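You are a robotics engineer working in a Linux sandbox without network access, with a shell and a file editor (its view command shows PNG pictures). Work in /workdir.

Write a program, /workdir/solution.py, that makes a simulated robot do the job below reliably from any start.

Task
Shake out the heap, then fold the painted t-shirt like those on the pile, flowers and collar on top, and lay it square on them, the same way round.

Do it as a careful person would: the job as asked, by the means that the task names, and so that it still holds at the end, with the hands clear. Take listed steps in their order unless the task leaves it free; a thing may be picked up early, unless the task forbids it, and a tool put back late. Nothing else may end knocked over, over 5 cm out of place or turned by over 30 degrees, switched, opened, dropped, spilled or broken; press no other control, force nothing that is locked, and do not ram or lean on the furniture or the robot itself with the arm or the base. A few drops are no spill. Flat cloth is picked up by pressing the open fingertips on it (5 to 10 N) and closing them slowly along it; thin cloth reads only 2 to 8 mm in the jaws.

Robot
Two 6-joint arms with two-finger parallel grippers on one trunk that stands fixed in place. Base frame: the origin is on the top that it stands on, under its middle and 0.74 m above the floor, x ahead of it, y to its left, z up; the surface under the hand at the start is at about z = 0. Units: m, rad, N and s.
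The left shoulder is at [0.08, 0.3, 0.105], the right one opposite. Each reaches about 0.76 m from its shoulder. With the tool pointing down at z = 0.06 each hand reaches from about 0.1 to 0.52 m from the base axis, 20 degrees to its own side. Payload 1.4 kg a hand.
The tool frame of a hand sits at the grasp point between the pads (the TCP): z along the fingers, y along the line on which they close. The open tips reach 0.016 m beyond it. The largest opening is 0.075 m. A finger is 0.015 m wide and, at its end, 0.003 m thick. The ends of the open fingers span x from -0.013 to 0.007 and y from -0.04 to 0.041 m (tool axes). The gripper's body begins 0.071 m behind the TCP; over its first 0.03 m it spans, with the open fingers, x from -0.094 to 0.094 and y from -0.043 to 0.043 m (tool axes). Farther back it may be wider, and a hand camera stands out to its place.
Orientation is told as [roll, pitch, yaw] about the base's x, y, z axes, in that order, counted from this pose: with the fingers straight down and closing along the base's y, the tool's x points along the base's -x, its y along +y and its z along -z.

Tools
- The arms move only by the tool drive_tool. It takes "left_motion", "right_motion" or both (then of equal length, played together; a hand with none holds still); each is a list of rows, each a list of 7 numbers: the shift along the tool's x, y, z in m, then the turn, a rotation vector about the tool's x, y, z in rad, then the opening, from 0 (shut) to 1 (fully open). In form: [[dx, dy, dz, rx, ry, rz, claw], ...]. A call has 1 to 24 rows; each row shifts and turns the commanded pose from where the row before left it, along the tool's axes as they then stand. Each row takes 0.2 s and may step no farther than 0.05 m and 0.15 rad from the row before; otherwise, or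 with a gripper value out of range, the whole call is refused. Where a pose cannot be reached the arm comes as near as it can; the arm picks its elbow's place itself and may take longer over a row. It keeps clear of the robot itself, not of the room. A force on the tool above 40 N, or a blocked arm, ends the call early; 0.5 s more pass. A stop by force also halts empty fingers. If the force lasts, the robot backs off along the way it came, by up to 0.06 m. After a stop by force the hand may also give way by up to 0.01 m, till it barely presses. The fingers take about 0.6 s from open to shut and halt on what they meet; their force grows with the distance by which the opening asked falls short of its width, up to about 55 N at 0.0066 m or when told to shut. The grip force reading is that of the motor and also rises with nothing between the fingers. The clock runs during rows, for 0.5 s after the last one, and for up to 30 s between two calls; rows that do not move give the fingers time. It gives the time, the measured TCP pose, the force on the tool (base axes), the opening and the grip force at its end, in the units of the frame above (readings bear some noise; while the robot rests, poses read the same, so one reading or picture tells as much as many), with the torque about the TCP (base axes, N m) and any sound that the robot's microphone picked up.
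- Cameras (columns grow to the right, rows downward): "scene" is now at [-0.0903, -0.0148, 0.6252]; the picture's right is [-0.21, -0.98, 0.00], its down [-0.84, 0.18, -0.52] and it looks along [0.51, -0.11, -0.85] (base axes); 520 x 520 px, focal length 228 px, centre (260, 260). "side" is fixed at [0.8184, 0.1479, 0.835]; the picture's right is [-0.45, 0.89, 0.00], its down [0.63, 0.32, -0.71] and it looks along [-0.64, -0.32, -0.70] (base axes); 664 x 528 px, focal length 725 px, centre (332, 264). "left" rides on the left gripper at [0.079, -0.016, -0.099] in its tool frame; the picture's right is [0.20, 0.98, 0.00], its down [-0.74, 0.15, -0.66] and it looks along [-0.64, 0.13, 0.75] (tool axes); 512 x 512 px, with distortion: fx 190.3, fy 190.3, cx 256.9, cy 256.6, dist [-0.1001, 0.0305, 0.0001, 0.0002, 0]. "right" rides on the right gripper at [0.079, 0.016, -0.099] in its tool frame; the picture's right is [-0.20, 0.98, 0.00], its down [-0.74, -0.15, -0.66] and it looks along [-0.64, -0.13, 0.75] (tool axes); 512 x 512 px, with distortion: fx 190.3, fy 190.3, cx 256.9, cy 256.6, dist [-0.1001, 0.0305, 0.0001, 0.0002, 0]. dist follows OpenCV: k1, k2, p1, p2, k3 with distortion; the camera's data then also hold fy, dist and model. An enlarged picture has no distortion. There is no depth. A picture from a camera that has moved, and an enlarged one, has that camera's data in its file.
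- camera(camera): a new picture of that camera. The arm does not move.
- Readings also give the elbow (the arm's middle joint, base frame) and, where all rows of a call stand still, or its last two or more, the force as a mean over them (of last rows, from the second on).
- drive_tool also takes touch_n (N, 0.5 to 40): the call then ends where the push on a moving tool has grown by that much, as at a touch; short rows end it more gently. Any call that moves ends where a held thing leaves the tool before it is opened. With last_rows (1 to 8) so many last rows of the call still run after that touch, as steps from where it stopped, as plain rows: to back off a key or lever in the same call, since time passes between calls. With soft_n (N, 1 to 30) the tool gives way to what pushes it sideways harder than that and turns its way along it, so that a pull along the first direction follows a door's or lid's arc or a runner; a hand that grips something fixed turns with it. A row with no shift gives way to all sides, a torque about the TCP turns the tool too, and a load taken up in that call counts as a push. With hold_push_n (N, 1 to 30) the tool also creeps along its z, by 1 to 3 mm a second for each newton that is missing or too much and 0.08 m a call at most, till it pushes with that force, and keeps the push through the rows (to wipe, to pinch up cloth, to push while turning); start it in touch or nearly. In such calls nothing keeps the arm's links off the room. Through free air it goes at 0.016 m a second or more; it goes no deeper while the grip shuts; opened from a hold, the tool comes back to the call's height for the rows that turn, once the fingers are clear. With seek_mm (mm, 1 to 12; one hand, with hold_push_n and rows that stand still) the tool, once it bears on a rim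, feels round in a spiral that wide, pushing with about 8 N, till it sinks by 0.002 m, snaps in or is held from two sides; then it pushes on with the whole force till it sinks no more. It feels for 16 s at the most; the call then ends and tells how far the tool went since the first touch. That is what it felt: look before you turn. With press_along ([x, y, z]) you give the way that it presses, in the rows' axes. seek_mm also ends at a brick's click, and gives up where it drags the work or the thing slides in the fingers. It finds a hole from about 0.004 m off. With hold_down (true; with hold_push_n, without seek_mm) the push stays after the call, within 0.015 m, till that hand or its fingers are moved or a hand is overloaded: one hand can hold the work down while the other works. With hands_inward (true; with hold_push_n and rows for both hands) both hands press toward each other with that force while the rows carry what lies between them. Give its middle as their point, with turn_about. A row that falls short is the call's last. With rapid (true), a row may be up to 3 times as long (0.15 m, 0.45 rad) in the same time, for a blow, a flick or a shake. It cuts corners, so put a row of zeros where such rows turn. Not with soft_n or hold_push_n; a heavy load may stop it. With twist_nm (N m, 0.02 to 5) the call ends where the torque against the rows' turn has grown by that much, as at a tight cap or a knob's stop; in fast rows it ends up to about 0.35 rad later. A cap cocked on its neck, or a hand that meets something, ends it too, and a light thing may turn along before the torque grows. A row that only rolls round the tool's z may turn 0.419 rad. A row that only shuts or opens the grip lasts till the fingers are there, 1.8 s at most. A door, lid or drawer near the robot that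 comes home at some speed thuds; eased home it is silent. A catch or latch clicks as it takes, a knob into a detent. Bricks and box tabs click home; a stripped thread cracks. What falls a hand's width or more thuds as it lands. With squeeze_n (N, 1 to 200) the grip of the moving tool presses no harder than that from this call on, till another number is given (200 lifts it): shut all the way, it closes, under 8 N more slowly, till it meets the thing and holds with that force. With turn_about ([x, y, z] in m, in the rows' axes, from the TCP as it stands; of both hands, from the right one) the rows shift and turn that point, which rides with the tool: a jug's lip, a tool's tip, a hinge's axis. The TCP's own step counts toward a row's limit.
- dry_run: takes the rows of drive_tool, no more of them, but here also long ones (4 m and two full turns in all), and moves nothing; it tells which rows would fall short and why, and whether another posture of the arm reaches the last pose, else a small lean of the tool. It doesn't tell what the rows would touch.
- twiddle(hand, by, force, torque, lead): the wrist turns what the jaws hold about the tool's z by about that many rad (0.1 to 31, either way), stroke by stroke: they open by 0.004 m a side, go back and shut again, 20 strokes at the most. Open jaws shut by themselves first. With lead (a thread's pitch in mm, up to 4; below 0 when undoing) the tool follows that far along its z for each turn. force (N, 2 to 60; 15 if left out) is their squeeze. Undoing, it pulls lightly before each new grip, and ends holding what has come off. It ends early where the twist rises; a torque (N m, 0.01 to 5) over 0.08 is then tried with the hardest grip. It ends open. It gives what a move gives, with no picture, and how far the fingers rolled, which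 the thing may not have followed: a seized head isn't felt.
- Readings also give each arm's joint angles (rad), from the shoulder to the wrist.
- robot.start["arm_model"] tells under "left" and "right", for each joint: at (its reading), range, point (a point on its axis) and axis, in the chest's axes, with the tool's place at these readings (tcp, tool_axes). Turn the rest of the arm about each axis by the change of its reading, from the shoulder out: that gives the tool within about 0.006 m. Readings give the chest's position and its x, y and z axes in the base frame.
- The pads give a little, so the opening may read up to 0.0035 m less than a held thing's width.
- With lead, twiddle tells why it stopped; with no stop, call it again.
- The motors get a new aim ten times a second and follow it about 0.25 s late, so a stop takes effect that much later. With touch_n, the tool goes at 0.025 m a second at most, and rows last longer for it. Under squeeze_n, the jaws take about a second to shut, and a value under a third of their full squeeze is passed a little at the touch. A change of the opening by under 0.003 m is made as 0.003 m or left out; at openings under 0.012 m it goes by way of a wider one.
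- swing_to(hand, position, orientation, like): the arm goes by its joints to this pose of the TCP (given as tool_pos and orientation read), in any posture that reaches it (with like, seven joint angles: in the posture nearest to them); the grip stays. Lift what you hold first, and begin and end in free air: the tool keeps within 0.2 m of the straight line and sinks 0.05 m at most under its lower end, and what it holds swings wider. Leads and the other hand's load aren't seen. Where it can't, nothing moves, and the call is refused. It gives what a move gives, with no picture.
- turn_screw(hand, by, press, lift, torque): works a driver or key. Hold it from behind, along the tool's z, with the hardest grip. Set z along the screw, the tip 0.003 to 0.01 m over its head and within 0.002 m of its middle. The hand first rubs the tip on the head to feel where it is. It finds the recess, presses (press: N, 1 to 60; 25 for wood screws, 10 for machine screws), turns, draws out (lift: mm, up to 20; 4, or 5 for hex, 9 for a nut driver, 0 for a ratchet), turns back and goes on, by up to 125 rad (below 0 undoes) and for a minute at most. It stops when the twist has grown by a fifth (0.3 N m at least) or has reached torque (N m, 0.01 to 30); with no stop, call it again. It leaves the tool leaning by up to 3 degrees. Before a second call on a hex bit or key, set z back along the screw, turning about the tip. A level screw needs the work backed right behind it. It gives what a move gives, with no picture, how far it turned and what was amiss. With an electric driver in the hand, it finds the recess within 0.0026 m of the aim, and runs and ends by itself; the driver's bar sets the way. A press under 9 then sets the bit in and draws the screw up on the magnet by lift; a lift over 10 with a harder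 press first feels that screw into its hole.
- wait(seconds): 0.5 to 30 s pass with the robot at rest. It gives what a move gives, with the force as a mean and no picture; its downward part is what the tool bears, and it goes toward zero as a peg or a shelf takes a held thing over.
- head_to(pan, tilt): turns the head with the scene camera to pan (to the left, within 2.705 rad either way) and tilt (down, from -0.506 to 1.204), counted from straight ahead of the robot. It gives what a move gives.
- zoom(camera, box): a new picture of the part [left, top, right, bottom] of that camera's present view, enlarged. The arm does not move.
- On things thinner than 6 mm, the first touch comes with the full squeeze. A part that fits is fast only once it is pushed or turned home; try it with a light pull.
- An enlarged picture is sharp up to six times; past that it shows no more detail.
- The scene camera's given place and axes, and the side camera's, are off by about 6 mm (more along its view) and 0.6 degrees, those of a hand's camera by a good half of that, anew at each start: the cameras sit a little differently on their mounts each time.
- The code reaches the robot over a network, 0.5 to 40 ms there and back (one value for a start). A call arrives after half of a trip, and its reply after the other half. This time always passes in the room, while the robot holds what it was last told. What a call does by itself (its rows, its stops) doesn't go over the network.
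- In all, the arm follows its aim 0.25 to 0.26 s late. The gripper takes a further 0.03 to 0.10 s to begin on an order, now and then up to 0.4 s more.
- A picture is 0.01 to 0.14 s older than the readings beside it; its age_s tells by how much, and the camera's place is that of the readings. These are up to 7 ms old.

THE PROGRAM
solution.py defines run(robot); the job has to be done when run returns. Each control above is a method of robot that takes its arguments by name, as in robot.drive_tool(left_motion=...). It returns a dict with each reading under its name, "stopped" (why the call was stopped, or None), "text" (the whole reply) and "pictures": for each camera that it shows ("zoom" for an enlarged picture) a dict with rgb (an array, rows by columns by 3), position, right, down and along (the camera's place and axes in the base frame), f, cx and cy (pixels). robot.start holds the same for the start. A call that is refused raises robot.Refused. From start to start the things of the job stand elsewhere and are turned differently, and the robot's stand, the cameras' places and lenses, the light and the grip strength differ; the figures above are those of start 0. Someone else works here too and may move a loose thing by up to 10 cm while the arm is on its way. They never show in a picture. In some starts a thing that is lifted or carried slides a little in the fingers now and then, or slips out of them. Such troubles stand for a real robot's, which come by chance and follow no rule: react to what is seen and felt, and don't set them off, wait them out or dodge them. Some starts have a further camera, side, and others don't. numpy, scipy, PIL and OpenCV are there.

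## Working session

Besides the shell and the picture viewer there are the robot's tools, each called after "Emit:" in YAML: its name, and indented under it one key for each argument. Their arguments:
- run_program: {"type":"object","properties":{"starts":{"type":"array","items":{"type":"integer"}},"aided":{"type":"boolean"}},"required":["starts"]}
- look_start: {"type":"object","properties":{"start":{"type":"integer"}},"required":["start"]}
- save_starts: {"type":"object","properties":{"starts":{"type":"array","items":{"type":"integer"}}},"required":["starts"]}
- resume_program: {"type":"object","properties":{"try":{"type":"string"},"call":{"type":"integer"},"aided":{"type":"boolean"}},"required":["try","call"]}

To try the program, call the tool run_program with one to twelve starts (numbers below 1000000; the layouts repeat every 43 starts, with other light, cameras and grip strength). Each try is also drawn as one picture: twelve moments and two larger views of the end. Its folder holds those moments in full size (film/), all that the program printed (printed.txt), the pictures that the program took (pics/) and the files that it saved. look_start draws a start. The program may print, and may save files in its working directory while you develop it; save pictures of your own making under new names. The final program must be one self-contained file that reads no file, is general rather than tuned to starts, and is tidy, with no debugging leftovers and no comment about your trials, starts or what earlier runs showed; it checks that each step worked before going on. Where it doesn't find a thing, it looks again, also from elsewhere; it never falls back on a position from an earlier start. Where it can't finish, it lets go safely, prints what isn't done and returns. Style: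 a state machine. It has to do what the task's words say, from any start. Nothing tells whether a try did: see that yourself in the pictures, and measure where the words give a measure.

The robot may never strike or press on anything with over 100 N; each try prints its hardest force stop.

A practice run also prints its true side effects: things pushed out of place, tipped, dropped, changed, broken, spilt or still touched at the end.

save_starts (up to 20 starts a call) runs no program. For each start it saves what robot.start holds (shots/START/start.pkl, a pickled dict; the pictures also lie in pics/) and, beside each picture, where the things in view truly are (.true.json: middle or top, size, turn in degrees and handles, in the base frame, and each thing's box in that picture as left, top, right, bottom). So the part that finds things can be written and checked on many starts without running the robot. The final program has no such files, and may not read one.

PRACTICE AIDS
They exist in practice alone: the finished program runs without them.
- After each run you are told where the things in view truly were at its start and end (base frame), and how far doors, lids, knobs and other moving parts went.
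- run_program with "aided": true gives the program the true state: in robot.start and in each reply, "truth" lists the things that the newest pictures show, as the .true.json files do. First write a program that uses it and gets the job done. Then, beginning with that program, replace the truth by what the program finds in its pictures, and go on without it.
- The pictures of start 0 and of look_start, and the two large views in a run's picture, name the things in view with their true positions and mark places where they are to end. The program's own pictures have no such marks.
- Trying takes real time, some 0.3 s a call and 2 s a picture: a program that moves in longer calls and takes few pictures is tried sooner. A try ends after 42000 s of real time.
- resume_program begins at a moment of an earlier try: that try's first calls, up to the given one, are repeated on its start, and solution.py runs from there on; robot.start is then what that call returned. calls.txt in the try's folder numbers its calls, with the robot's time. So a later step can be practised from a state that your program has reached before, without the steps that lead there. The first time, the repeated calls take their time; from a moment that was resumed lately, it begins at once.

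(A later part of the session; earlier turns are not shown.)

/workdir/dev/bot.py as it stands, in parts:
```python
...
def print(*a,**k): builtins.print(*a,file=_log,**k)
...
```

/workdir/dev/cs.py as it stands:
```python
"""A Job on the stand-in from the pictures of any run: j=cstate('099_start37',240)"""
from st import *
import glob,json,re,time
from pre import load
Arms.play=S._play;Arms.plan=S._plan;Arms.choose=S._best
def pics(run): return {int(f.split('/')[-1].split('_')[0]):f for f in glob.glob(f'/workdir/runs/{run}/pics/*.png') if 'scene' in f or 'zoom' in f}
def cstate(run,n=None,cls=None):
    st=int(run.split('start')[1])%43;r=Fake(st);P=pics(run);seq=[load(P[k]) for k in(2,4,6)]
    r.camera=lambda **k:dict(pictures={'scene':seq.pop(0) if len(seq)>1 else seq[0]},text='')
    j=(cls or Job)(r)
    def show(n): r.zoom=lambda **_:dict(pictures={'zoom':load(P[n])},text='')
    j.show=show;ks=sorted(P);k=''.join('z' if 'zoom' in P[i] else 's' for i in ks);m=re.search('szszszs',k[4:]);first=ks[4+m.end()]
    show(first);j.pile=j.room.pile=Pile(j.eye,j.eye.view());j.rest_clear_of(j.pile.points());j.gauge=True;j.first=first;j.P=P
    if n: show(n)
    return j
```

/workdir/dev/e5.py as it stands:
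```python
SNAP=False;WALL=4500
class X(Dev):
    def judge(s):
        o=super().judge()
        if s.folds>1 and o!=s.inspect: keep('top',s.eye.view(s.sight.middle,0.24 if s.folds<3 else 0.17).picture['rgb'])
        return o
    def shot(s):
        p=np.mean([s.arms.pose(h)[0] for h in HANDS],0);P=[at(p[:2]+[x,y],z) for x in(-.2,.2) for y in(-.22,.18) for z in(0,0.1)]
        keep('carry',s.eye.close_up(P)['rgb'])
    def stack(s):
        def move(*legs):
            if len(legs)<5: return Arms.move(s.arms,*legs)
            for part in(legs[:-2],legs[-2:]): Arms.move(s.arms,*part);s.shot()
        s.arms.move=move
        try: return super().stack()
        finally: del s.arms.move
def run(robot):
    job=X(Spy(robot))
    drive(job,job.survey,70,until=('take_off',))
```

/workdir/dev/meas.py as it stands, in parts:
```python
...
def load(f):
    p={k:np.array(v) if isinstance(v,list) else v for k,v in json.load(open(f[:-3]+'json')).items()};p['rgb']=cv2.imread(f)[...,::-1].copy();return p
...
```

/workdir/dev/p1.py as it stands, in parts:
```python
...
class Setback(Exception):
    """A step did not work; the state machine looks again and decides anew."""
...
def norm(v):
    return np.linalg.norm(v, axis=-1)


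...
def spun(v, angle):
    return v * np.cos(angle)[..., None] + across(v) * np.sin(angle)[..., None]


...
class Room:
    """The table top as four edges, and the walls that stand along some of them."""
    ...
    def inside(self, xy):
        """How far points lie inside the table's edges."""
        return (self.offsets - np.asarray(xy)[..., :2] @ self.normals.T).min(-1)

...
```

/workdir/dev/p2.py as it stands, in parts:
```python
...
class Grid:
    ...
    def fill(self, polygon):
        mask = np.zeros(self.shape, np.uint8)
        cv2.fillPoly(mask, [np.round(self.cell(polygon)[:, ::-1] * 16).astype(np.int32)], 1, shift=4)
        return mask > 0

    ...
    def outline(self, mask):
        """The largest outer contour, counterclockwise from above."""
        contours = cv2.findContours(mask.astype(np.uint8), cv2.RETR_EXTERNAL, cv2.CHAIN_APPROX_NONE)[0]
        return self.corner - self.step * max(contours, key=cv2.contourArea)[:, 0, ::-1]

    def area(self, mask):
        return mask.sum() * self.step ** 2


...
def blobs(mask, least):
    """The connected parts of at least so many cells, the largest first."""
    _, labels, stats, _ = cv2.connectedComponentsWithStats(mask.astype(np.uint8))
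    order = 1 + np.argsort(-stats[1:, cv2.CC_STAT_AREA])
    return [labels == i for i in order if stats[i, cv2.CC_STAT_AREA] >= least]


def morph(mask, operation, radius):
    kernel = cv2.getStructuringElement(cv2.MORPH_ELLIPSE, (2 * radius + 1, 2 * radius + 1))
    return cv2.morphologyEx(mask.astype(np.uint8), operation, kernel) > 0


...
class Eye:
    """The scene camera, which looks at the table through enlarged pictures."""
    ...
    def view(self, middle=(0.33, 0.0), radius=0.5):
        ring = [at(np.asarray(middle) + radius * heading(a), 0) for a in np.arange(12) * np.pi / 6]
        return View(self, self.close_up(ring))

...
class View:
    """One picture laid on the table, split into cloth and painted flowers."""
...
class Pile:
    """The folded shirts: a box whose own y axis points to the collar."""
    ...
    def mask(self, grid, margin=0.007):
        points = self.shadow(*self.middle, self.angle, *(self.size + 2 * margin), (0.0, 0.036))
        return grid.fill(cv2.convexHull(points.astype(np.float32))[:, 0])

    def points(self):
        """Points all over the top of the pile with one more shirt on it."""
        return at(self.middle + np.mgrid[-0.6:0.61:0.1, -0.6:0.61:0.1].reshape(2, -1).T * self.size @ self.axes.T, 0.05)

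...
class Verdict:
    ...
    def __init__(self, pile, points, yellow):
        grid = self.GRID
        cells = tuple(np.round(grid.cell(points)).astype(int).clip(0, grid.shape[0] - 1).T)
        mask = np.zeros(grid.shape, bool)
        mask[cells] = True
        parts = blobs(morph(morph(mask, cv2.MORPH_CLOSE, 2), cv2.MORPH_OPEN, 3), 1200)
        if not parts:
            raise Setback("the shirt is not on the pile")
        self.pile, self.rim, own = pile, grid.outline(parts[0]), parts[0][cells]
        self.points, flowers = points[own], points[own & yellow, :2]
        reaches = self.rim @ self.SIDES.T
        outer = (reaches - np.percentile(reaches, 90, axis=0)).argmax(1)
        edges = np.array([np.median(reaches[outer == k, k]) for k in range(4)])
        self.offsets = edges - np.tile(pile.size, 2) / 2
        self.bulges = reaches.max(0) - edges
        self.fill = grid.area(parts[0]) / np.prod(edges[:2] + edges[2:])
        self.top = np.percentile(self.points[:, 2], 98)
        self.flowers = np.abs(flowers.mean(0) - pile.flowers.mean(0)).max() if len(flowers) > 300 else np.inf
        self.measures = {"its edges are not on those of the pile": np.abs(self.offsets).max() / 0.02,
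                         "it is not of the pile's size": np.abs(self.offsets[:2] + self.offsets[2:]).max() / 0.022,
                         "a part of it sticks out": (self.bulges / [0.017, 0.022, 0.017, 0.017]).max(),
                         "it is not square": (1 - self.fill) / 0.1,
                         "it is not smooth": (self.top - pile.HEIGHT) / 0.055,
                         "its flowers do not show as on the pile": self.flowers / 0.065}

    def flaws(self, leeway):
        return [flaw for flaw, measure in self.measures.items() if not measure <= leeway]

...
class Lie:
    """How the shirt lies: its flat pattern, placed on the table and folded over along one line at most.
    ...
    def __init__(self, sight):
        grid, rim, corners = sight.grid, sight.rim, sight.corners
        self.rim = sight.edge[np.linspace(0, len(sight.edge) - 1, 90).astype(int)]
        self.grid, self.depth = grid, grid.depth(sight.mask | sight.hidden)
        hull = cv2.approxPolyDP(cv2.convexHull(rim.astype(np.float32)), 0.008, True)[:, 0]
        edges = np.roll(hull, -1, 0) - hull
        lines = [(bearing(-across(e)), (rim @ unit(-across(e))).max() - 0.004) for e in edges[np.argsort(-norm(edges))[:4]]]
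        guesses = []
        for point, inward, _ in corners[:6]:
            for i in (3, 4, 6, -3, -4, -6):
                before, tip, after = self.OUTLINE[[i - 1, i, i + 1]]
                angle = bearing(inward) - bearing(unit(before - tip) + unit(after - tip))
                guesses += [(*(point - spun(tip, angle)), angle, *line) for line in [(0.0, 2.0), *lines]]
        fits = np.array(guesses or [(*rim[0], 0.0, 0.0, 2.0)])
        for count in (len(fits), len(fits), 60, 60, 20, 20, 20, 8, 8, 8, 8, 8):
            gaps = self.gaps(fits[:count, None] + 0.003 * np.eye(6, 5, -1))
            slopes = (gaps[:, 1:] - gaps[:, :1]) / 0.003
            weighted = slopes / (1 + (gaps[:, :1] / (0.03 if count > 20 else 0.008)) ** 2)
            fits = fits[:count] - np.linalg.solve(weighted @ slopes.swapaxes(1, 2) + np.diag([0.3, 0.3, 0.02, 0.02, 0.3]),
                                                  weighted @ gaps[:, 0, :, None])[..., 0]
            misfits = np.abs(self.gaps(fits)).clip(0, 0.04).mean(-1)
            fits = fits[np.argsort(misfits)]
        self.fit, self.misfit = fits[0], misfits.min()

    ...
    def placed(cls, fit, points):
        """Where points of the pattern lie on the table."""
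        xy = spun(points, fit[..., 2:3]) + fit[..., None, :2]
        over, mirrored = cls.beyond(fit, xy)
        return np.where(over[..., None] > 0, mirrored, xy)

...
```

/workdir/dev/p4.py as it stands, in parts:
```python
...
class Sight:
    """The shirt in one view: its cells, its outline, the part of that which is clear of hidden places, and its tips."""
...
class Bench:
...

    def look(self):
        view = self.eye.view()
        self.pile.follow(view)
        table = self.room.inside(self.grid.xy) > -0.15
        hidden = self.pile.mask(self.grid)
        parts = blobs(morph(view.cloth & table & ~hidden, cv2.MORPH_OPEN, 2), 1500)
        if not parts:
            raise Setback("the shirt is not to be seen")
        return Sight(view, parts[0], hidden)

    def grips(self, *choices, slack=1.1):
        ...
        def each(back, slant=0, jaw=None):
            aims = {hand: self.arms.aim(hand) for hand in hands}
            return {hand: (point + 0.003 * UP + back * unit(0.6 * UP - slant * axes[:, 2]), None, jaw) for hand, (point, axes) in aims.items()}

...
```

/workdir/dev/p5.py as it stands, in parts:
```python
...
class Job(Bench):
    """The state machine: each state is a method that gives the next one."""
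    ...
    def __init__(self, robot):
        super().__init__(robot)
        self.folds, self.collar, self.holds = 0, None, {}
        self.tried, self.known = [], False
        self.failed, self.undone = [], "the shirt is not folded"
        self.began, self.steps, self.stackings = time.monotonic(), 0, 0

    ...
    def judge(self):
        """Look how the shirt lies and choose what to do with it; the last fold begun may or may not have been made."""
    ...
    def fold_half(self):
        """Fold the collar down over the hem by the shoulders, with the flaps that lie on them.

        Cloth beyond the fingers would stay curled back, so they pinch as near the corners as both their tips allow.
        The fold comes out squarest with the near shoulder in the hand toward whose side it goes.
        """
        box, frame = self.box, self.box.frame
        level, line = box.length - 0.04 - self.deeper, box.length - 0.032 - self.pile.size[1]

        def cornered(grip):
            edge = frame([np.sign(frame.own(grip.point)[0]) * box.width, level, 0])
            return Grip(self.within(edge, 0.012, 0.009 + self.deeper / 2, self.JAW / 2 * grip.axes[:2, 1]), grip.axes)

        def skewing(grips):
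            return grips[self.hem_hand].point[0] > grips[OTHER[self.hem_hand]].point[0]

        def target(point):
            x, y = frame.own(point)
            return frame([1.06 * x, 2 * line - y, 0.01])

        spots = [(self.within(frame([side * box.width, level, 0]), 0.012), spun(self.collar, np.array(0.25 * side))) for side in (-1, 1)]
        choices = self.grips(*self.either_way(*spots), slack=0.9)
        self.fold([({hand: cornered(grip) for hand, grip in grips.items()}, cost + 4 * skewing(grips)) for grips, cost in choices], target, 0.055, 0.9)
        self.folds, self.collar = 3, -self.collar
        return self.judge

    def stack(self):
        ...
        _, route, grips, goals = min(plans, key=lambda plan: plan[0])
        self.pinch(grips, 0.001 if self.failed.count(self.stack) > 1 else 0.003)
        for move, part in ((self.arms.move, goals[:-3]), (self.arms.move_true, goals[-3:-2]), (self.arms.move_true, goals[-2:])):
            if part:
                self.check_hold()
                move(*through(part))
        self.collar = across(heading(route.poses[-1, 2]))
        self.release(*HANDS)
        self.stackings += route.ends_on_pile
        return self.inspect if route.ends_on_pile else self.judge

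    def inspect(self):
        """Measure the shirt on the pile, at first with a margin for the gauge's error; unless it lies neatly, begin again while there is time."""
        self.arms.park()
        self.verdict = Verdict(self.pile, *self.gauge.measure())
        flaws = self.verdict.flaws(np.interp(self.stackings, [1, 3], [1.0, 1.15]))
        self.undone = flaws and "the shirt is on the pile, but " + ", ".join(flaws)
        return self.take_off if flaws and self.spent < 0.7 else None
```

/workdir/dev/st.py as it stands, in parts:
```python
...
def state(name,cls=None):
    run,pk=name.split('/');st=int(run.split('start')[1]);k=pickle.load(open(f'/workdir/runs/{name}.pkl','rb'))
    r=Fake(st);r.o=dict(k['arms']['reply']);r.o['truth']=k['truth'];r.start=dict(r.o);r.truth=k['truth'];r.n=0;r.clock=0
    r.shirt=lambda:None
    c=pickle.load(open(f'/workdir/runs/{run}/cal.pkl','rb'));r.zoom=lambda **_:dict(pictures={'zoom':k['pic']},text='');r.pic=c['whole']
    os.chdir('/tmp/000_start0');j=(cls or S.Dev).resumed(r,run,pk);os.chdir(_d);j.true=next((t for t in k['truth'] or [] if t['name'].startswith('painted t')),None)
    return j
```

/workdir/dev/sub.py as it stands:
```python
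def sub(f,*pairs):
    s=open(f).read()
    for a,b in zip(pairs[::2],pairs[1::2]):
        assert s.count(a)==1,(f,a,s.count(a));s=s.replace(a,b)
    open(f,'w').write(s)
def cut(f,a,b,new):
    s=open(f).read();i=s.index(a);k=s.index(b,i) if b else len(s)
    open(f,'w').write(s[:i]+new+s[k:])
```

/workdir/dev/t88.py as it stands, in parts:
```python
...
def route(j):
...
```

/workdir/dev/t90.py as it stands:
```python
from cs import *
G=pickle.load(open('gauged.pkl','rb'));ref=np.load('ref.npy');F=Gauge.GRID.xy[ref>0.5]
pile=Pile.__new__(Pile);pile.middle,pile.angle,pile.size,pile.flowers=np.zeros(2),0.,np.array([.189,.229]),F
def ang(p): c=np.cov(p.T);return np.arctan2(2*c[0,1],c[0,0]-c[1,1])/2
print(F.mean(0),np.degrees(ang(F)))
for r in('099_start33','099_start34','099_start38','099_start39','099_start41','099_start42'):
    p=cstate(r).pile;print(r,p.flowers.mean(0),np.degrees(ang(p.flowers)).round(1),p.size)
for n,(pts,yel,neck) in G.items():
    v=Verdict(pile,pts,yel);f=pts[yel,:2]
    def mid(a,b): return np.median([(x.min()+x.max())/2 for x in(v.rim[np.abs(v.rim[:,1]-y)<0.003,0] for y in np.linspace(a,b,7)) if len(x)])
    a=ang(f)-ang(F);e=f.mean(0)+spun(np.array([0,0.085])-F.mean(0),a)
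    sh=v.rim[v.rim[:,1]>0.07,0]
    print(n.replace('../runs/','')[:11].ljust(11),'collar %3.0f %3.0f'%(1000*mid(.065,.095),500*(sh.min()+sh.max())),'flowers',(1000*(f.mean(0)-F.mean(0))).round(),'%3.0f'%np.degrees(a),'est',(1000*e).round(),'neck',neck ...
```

View /workdir/dev/m.png

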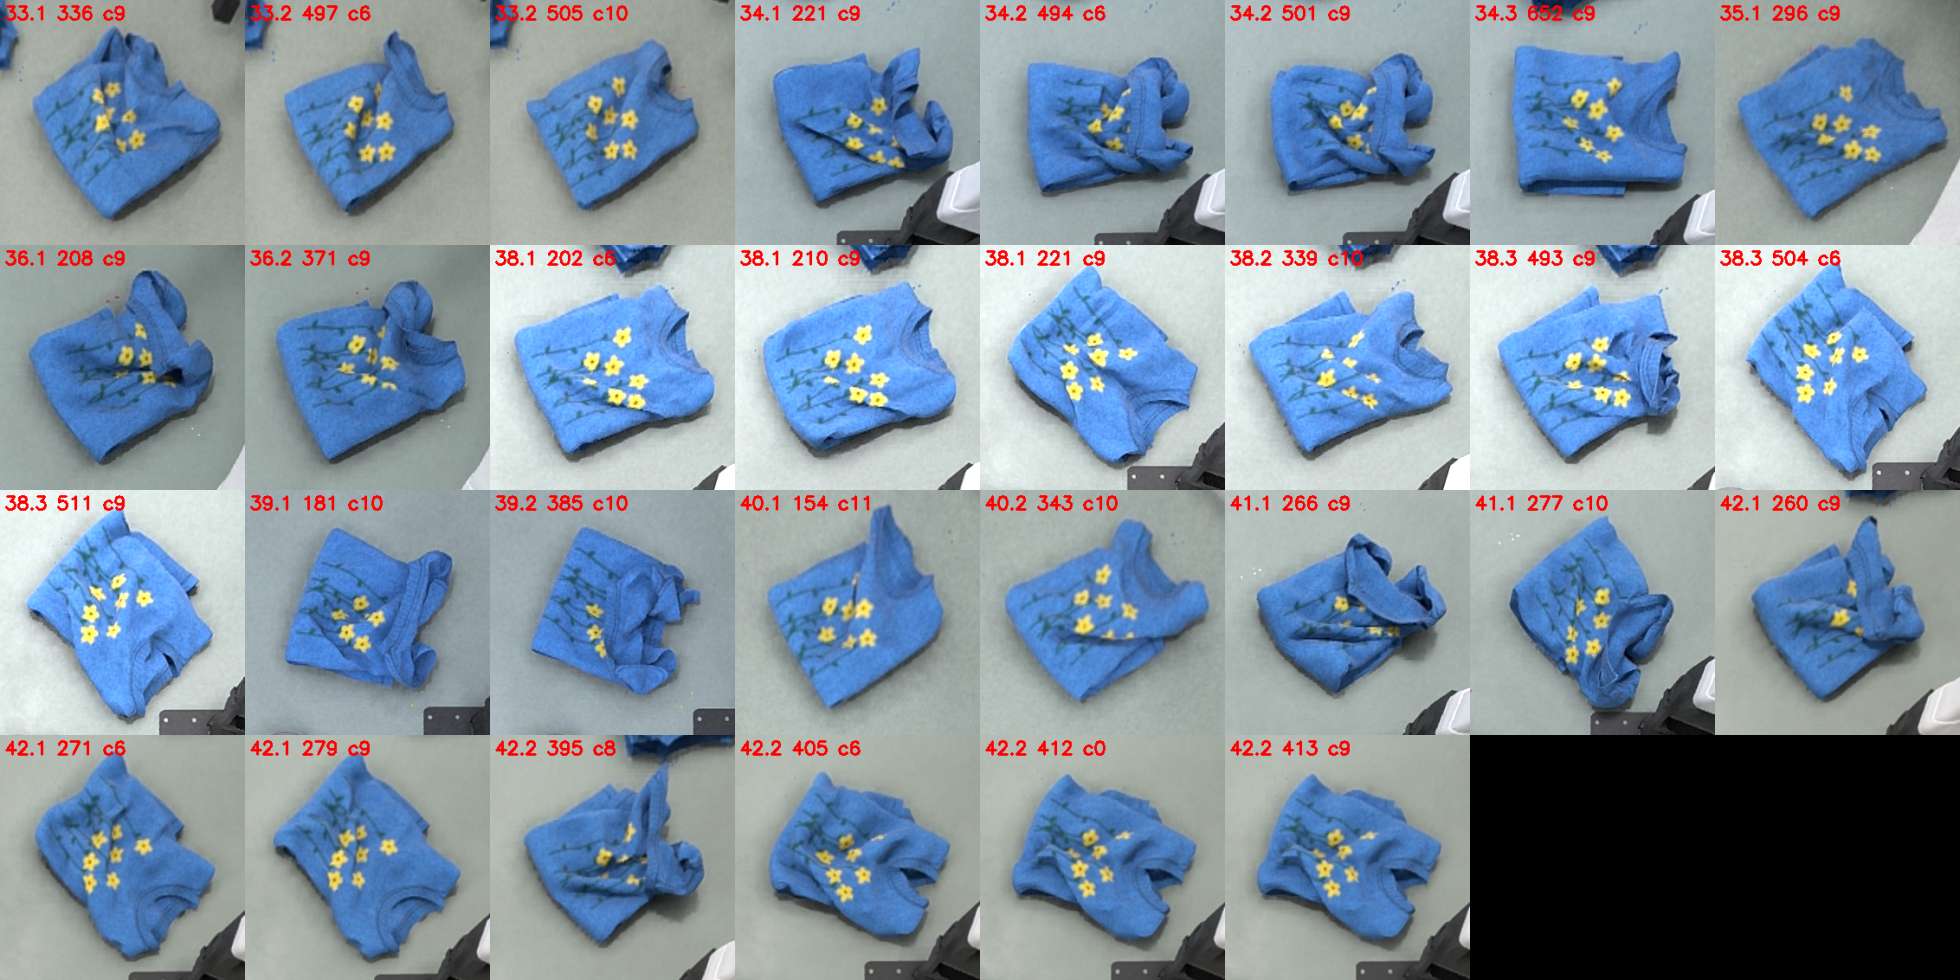

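```bash
cd /workdir/dev; python3 - <<'E'
from sub import *
sub('p4.py','''        table = self.room.inside(self.grid.xy) > -0.15
        hidden = self.pile.mask(self.grid)
        parts = blobs(morph(view.cloth & table & ~hidden, cv2.MORPH_OPEN, 2), 1500)
        if not parts:
            raise Setback("the shirt is not to be seen")
        return Sight(view, parts[0], hidden)
''','''        inside, pile = self.room.inside(self.grid.xy), self.pile.mask(self.grid)
        parts = blobs(morph(view.cloth & (inside > -0.15) & ~pile, cv2.MORPH_OPEN, 2), 1500)
        if not parts:
            raise Setback("the shirt is not to be seen")
        overlap = self.grid.fill(hull(self.grid.outline(parts[0]))) & pile & view.cloth
        return Sight(view, blobs(parts[0] | overlap, 1)[0], pile | (np.abs(inside + 0.04) < 0.04))
''','''    def look(self):
''','''    def look(self):
        """Find the shirt on the table; its outline cannot be told where it lies against the pile or hangs over the edge."""
''')
sub('p2.py','''def morph(mask''','''def hull(points):
    return cv2.convexHull(points.astype(np.float32))[:, 0]


def morph(mask''',
'grid.fill(cv2.convexHull(points.astype(np.float32))[:, 0])','grid.fill(hull(points))',
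'''        hull = cv2.approxPolyDP(cv2.convexHull(rim.astype(np.float32)), 0.008, True)[:, 0]
        edges = np.roll(hull, -1, 0) - hull
''','''        polygon = cv2.approxPolyDP(hull(rim), 0.008, True)[:, 0]
        edges = np.roll(polygon, -1, 0) - polygon
''')
cut('p2.py','''        self.flowers = np.abs(flowers.mean(0)''','''    def flaws(''','''        self.flowers, self.collar = np.inf, 0.0
        if len(flowers) > 300:
            self.flowers = np.abs(flowers.mean(0) - pile.flowers.mean(0)).max()
            shoulders = self.rim[self.rim[:, 1] > edges[1] - 0.045, 0]
            throat = flowers.mean(0) + spun([0, pile.size[1] / 2 - 0.03] - pile.flowers.mean(0), self.slant(flowers) - self.slant(pile.flowers))
            self.collar = (throat[0] + (shoulders.min() + shoulders.max()) / 2) / 2
        sizes, extents = (each[:2] + each[2:] for each in (self.offsets, self.offsets + self.bulges))
        self.measures = {"its edges are not on those of the pile": np.abs(self.offsets).max() / 0.02,
                         "it is not of the pile's size": max(np.abs(sizes).max() / 0.022, extents.max() / 0.04),
                         "a part of it sticks out": (self.bulges / [0.017, 0.022, 0.017, 0.017]).max(),
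                         "it is not square": (1 - self.fill) / 0.1,
                         "it is not smooth": (self.top - pile.HEIGHT) / 0.055,
                         "its collar is not in the middle": abs(self.collar) / 0.022,
                         "its flowers do not show as on the pile": self.flowers / 0.065}

    @staticmethod
    def slant(points):
        """The direction in which points are spread the widest."""
        (xx, xy), (_, yy) = np.cov(points.T)
        return np.arctan2(2 * xy, xx - yy) / 2

''')
sub('p5.py','box.length - 0.032 - self.pile.size[1]','box.length - 0.027 - self.pile.size[1]',
'np.interp(self.stackings, [1, 3], [1.0, 1.15])','np.interp(self.spent, [0.2, 0.7], [1.03, 1.25])',
'''        self.stackings += route.ends_on_pile
''','','self.began, self.steps, self.stackings = time.monotonic(), 0, 0','self.began, self.steps = time.monotonic(), 0')
sub('st.py',"int(run.split('start')[1]);","int(run.split('start')[1])%43;")
E
cat > t92.py <<'E'
"""lie fits on kept looks: misfit and error against the truth"""
from cs import *
S.print=lambda *a,**k:None
for f in sorted(glob.glob('../runs/09[178]*/k*judge.pkl')):
    run=f.split('/')[-2];k=pickle.load(open(f,'rb'));c=pickle.load(open(f'../runs/{run}/cal.pkl','rb'))
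    if k['pile']['middle'][1]>0 or k['job']['folds']>1: continue
    j=Job.__new__(Job);e=j.eye=Eye.__new__(Eye);e.error,e.table_blue,e.whole=c['err'],c['tb'],c['whole'];r=c['room'];j.room=Room(r['normals'],r['offsets'],r['walled']);j.grid=e.GRID
    e.view=lambda:View(e,k['pic']);j.pile=Pile.__new__(Pile);vars(j.pile).update(k['pile'],eye=e);j.pile.follow=lambda v:0
    g=j.look();pm=j.pile.mask(j.grid)
    if j.grid.area(g.mask)<0.045: continue
    t=next(t for t in k['truth'] if t['name'].startswith('painted t'));out=[]
    for s in(Sight(g.view,blobs(g.mask&~pm,1)[0],pm),g):
        L=Lie(s);p=L.placed(L.fit,np.array([(0,-.015),(.16,-.43),(-.16,-.43)]));oc=np.array(t['own_corners'])[:2,:2]
        out+=[round(L.misfit*1000,1),round(1000*max(norm(p[0]-t['neck'][:2]),min(norm(p[1:]-oc).max(),norm(p[1:]-oc[::-1]).max())))]
    if abs(out[0]-out[2])>0.2: print(run,f[-14:-10],round(j.grid.area(g.mask),3),out)
E
./mk.sh e3.py e5.py; python3 t90.py | cut -c1-200 | tail -31; python3 t92.py; cat o87a.txt | tail -6; cat o87b.txt
```

```text
built
33.1        collar  26  26 flowers [23. 17.]  15 est [-9. 99.] neck False [ 1.65  1.21  1.18 -0.04  0.69  0.4   0.36]
33.2        collar  19  20 flowers [36. 13.]  -8 est [55. 96.] neck [19. 97.] [ 1.1   0.75  0.88 -0.24  0.78  1.69  0.55]
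34.1        collar  -0  -0 flowers [18. 40.]  -6 est [ 32. 124.] neck False [ 0.27  0.9   1.02 -0.02  0.74  0.73  0.61]
34.2        collar   5   5 flowers [-8. 53.] -12 est [ 18. 134.] neck False [0.52 1.52 1.14 0.05 0.74 0.53 0.81]
34.3        collar  15  15 flowers [13. 41.] -13 est [ 40. 122.] neck [ 24. 122.] [ 0.53  0.65  1.25 -0.32  0.78  1.22  0.63]
35.1        collar  -4  -2 flowers [10. 32.]   9 est [-11. 116.] neck [ -6. 118.] [ 0.52  0.78  0.68 -0.07  0.78  0.3   0.5 ]
36.1        collar  17  20 flowers [ 9. 61.]   7 est [ -7. 146.] neck False [ 1.4   1.18  0.74 -0.09  0.69  0.27  0.94]
36.2        collar   4   4 flowers [ 3. 39.]   6 est [-10. 124.] neck [  5. 118.] [ 0.4   0.84  1.03 -0.25  0.74  0.15  0.6 ]
38.1        collar  24  24 flowers [41. 34.]  -2 est [ 45. 119.] neck False [ 0.9   1.09  1.03 -0.    0.69  1.62  0.64]
38.2        collar  29  27 flowers [35. 22.]   3 est [ 28. 107.] neck False [0.9  0.9  1.62 0.04 0.74 1.3  0.53]
38.3        collar  26  26 flowers [43. 25.]  -4 est [ 52. 110.] neck [ 53. 116.] [0.77 1.27 1.32 0.17 0.78 1.77 0.66]
39.1        collar -12 -10 flowers [11. 42.]   8 est [ -6. 126.] neck False [ 0.77  0.71  0.91 -0.13  0.82  0.36  0.64]
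39.2        collar -11 -10 flowers [ 9. 22.]  -0 est [  9. 107.] neck [  9. 113.] [ 0.52  0.59  0.74 -0.25  0.87  0.07  0.33]
40.1        collar   5   6 flowers [22.  4.]  -4 est [29. 88.] neck False [ 0.98  0.65  0.68 -0.28  0.78  0.87  0.33]
40.2        collar -12 -14 flowers [11. 41.]  21 est [-35. 118.] neck [-37. 121.] [ 0.53  0.96  1.14 -0.35  0.83  1.1   0.63]
41.1        collar  26  27 flowers [38. 36.]   6 est [ 25. 121.] neck [ 37. 118.] [0.77 0.78 0.74 0.15 0.74 1.19 0.58]
42.1        collar  14  15 flowers [29. 31.]  -6 est [ 42. 115.] neck False [ 0.6   0.65  1.03 -0.23  0.78  1.27  0.47]
42.2        collar   6   7 flowers [17. 30.]  -3 est [ 23. 114.] neck [  7. 116.] [ 0.28  0.53  0.74 -0.02  0.78  0.67  0.46]
094_start1/ collar  16  16 flowers [44. -2.]  -6 est [57. 82.] neck [42. 84.] [1.15 0.9  0.74 0.02 0.87 1.71 0.67]
095_start1/ collar  21  22 flowers [26.  7.] -23 est [76. 81.] neck [ 27. 111.] [ 1.52  0.95  0.74 -0.02  0.83  2.3   0.4 ]
096_start9/ collar  -7 -14 flowers [-4. 60.]  21 est [-49. 138.] neck [-36. 129.] [1.15 1.15 1.02 0.02 0.66 1.45 0.92]
097_start17 collar  35  35 flowers [14. 48.]   4 est [  6. 133.] neck [  4. 137.] [1.27 1.4  1.76 0.07 0.7  0.9  0.73]
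097_start17 collar  30  31 flowers [ 7. 47.] -20 est [ 52. 123.] neck [  2. 132.] [1.27 1.34 1.47 0.19 0.78 1.88 0.72]
097_start2/ collar  20  19 flowers [44. 63.]  10 est [ 22. 146.] neck [ 19. 124.] [ 1.4   0.95  0.45 -0.    0.78  0.92  0.96]
097_start24 collar  -3  -0 flowers [ 5. 24.]  18 est [-34. 104.] neck [-12. 120.] [ 0.4   0.59  0.59 -0.2   0.83  0.76  0.37]
097_start29 collar   5   4 flowers [30. 72.]  11 est [  5. 155.] neck [  6. 137.] [ 1.65  1.52  0.88 -0.43  0.74  0.21  1.11]
097_start4/ collar  40  41 flowers [27. 32.] -12 est [ 53. 114.] neck [  3. 124.] [ 1.9   1.09  1.03 -0.14  0.74  2.14  0.49]
097_start4/ collar  32  31 flowers [20. 37.]  -3 est [ 27. 122.] neck [ -8. 121.] [ 1.78  1.21  1.18 -0.07  0.78  1.38  0.57]
097_start8/ collar  17  15 flowers [18. 47.]   8 est [  0. 131.] neck [ 10. 124.] [0.65 0.59 0.59 0.04 0.69 0.35 0.73]
098_start0/ collar  -3  -3 flowers [-12.  34.] -38 est [65. 91.] neck [-29. 123.] [ 1.15  1.75  0.91 -0.07  0.74  1.42  0.52]
098_start32 collar  21  22 flowers [11. 34.] -10 est [ 32. 117.] neck [  9. 122.] [ 0.78  0.96  1.18 -0.25  0.78  1.15  0.53]
091_start17 k005 0.052 [np.float64(13.7), 423, np.float64(12.6), 423]
097_start17 k008 0.113 [np.float64(2.4), 12, np.float64(1.7), 12]
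098_start16 k006 0.066 [np.float64(10.8), 187, np.float64(9.2), 189]
098_start7 k003 0.094 [np.float64(6.6), 105, np.float64(5.4), 105]
098_start7 k007 0.068 [np.float64(10.7), 328, np.float64(11.2), 86]
098_start7 k009 0.065 [np.float64(12.5), 61, np.float64(12.0), 78]
098_start7 k011 0.061 [np.float64(11.5), 232, np.float64(10.9), 392]
34 site [0.255 0.   ] 5.0 cost 10.9 along 0.0
     fold_side:0.8[[183,-84],[128,-411]] fold_half:5.0A stack:3.8
     fold_side:0.7[[185,-85],[134,-411]] fold_half:4.0A stack:3.7
17 site [ 0.225 -0.015] 15.0 cost 12.5 along 0.0036
     fold_side:0.2[[166,-74],[137,-409]] fold_half:2.3A stack:7.3
     fold_side:0.2[[162,-71],[137,-408]] fold_half:2.6A stack:5.7
0 site [ 0.255 -0.015] 15.0 cost 8.5 along 0.0
     fold_side:0.4[[180,-82],[137,-409]] fold_half:2.5A stack:5.4
     fold_side:0.4[[180,-82],[136,-409]] fold_half:2.5A stack:5.5
1 site [ 0.225 -0.015] 15.0 cost 10.9 along 0.0036
     fold_side:0.5[[180,-82],[135,-399]] fold_half:4.7A stack:5.2
     fold_side:0.4[[181,-84],[136,-394]] fold_half:3.2A stack:5.2
16 site [ 0.255 -0.015] 15.0 cost 8.8 along 0.0
     fold_side:0.5[[180,-82],[135,-409]] fold_half:2.6A stack:4.8
     fold_side:0.4[[181,-82],[137,-401]] fold_half:2.6A stack:5.1
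18 site [0.255 0.   ] 15.0 cost 8.4 along 0.0001
     fold_side:0.3[[181,-83],[135,-410]] fold_half:2.4A stack:4.7
     fold_side:0.4[[181,-84],[137,-409]] fold_half:4.5A stack:5.3
19 site [0.24 0.  ] 15.0 cost 9.5 along 0.0007
     fold_side:0.5[[182,-83],[136,-410]] fold_half:2.7A stack:5.7
     fold_side:0.4[[179,-82],[137,-410]] fold_half:2.5A stack:5.8
```

```bash
cd /workdir; ls; ls dev | head -200; cat dev/e5.py; cat dev/final.sh dev/mk.sh 2>/dev/null; cat final.sh mk.sh 2>/dev/null; ps aux | grep python | head
```

```text
__pycache__
dev
pics
runs
shots
solution.py
start0
a.txt
b.txt
bak099
bot.py
corners.pkl
cs.py
e1.py
e2.py
e3.py
e4.py
e5.py
e6.py
ends.py
fake.py
film.py
final.sh
fk.sh
fr.py
gauged.pkl
gauged099.pkl
hook.py
jm.sh
ju.py
k000_relief.pkl
kin.py
last2.sh
lg.sh
lib.py
lib0.py
log.txt
m.png
m1.png
m2.png
meas.py
mk.sh
mkref.py
mont.py
new4.txt
o87a.txt
o87b.txt
old_p2d.txt
old_p2e.txt
old_p3.txt
old_p3b.txt
old_p4.txt
old_p4b.txt
old_p4c.txt
old_p4d.txt
old_p4e.txt
old_p4f.txt
old_p5_A.txt
old_p5_A2.txt
old_p5_A3.txt
old_p5_C.txt
old_p5b.txt
old_p5c.txt
old_p5d.txt
old_p5e.txt
old_p5f.txt
ortho.py
osheet0.png
osheet1.png
osheet2.png
p1.py
p2.py
p3.py
p4.py
p5.py
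packets.sh
pre.py
r.py
rect.py
ref.npy
routes.pkl
rows.py
sheet.py
sheet0.png
sheet1.png
sheet2.png
sm.sh
solution_099.txt
st.py
sub.py
t1.py
t10.py
t11.py
t12.py
t13.py
t14.py
t15.py
t16.py
t17.py
t18.py
t19.py
t2.py
t20.py
t21.py
t22.py
t23.py
t24.py
t25.py
t26.py
t27.py
t28.py
t29.py
t3.py
t30.py
t31.py
t32.py
t33.py
t34.py
t35.py
t36.py
t37.py
t38.py
t39.py
t4.py
t40.py
t41.py
t42.py
t43.py
t44.py
t45.py
t46.py
t47.py
t5.py
t50.py
t51.py
t52.py
t53.py
t54.py
t55.py
t56.py
t57.py
t58.py
t59.py
t6.py
t60.py
t61.py
t62.py
t63.py
t64.py
t65.py
t66.py
t67.py
t68.py
t69.py
t7.py
t70.py
t71.py
t72.py
t73.py
t74.py
t75.py
t76.py
t77.py
t78.py
t8.py
t80.py
t81.py
t82.py
t83.py
t84.py
t85.py
t86.py
t87.py
t88.py
t89.py
t9.py
t90.py
t91.py
t92.py
truth099.py
v.sh
z.py
SNAP=False;WALL=4500
class X(Dev):
    def judge(s):
        o=super().judge()
        if s.folds>1 and o!=s.inspect: keep('top',s.eye.view(s.sight.middle,0.24 if s.folds<3 else 0.17).picture['rgb'])
        return o
    def shot(s):
        p=np.mean([s.arms.pose(h)[0] for h in HANDS],0);P=[at(p[:2]+[x,y],z) for x in(-.2,.2) for y in(-.22,.18) for z in(0,0.1)]
        keep('carry',s.eye.close_up(P)['rgb'])
    def stack(s):
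        def move(*legs):
            if len(legs)<5: return Arms.move(s.arms,*legs)
            for part in(legs[:-2],legs[-2:]): Arms.move(s.arms,*part);s.shot()
        s.arms.move=move
        try: return super().stack()
        finally: del s.arms.move
def run(robot):
    job=X(Spy(robot))
    drive(job,job.survey,70,until=('take_off',))
#!/bin/bash
cd /workdir/dev; (cat p[0-9].py; printf '\n\ndef run(robot):\n    Job(robot).run()\n') > ../solution.py; python3 -m py_compile ../solution.py && echo clean build
#!/bin/bash
cd /workdir/dev; cat p[0-9].py hook.py "$@" > ../solution.py; python3 -m py_compile ../solution.py && echo built
agent    11428  0.0  0.0   4320  2656 ?        S    21:16   0:00 grep python
```

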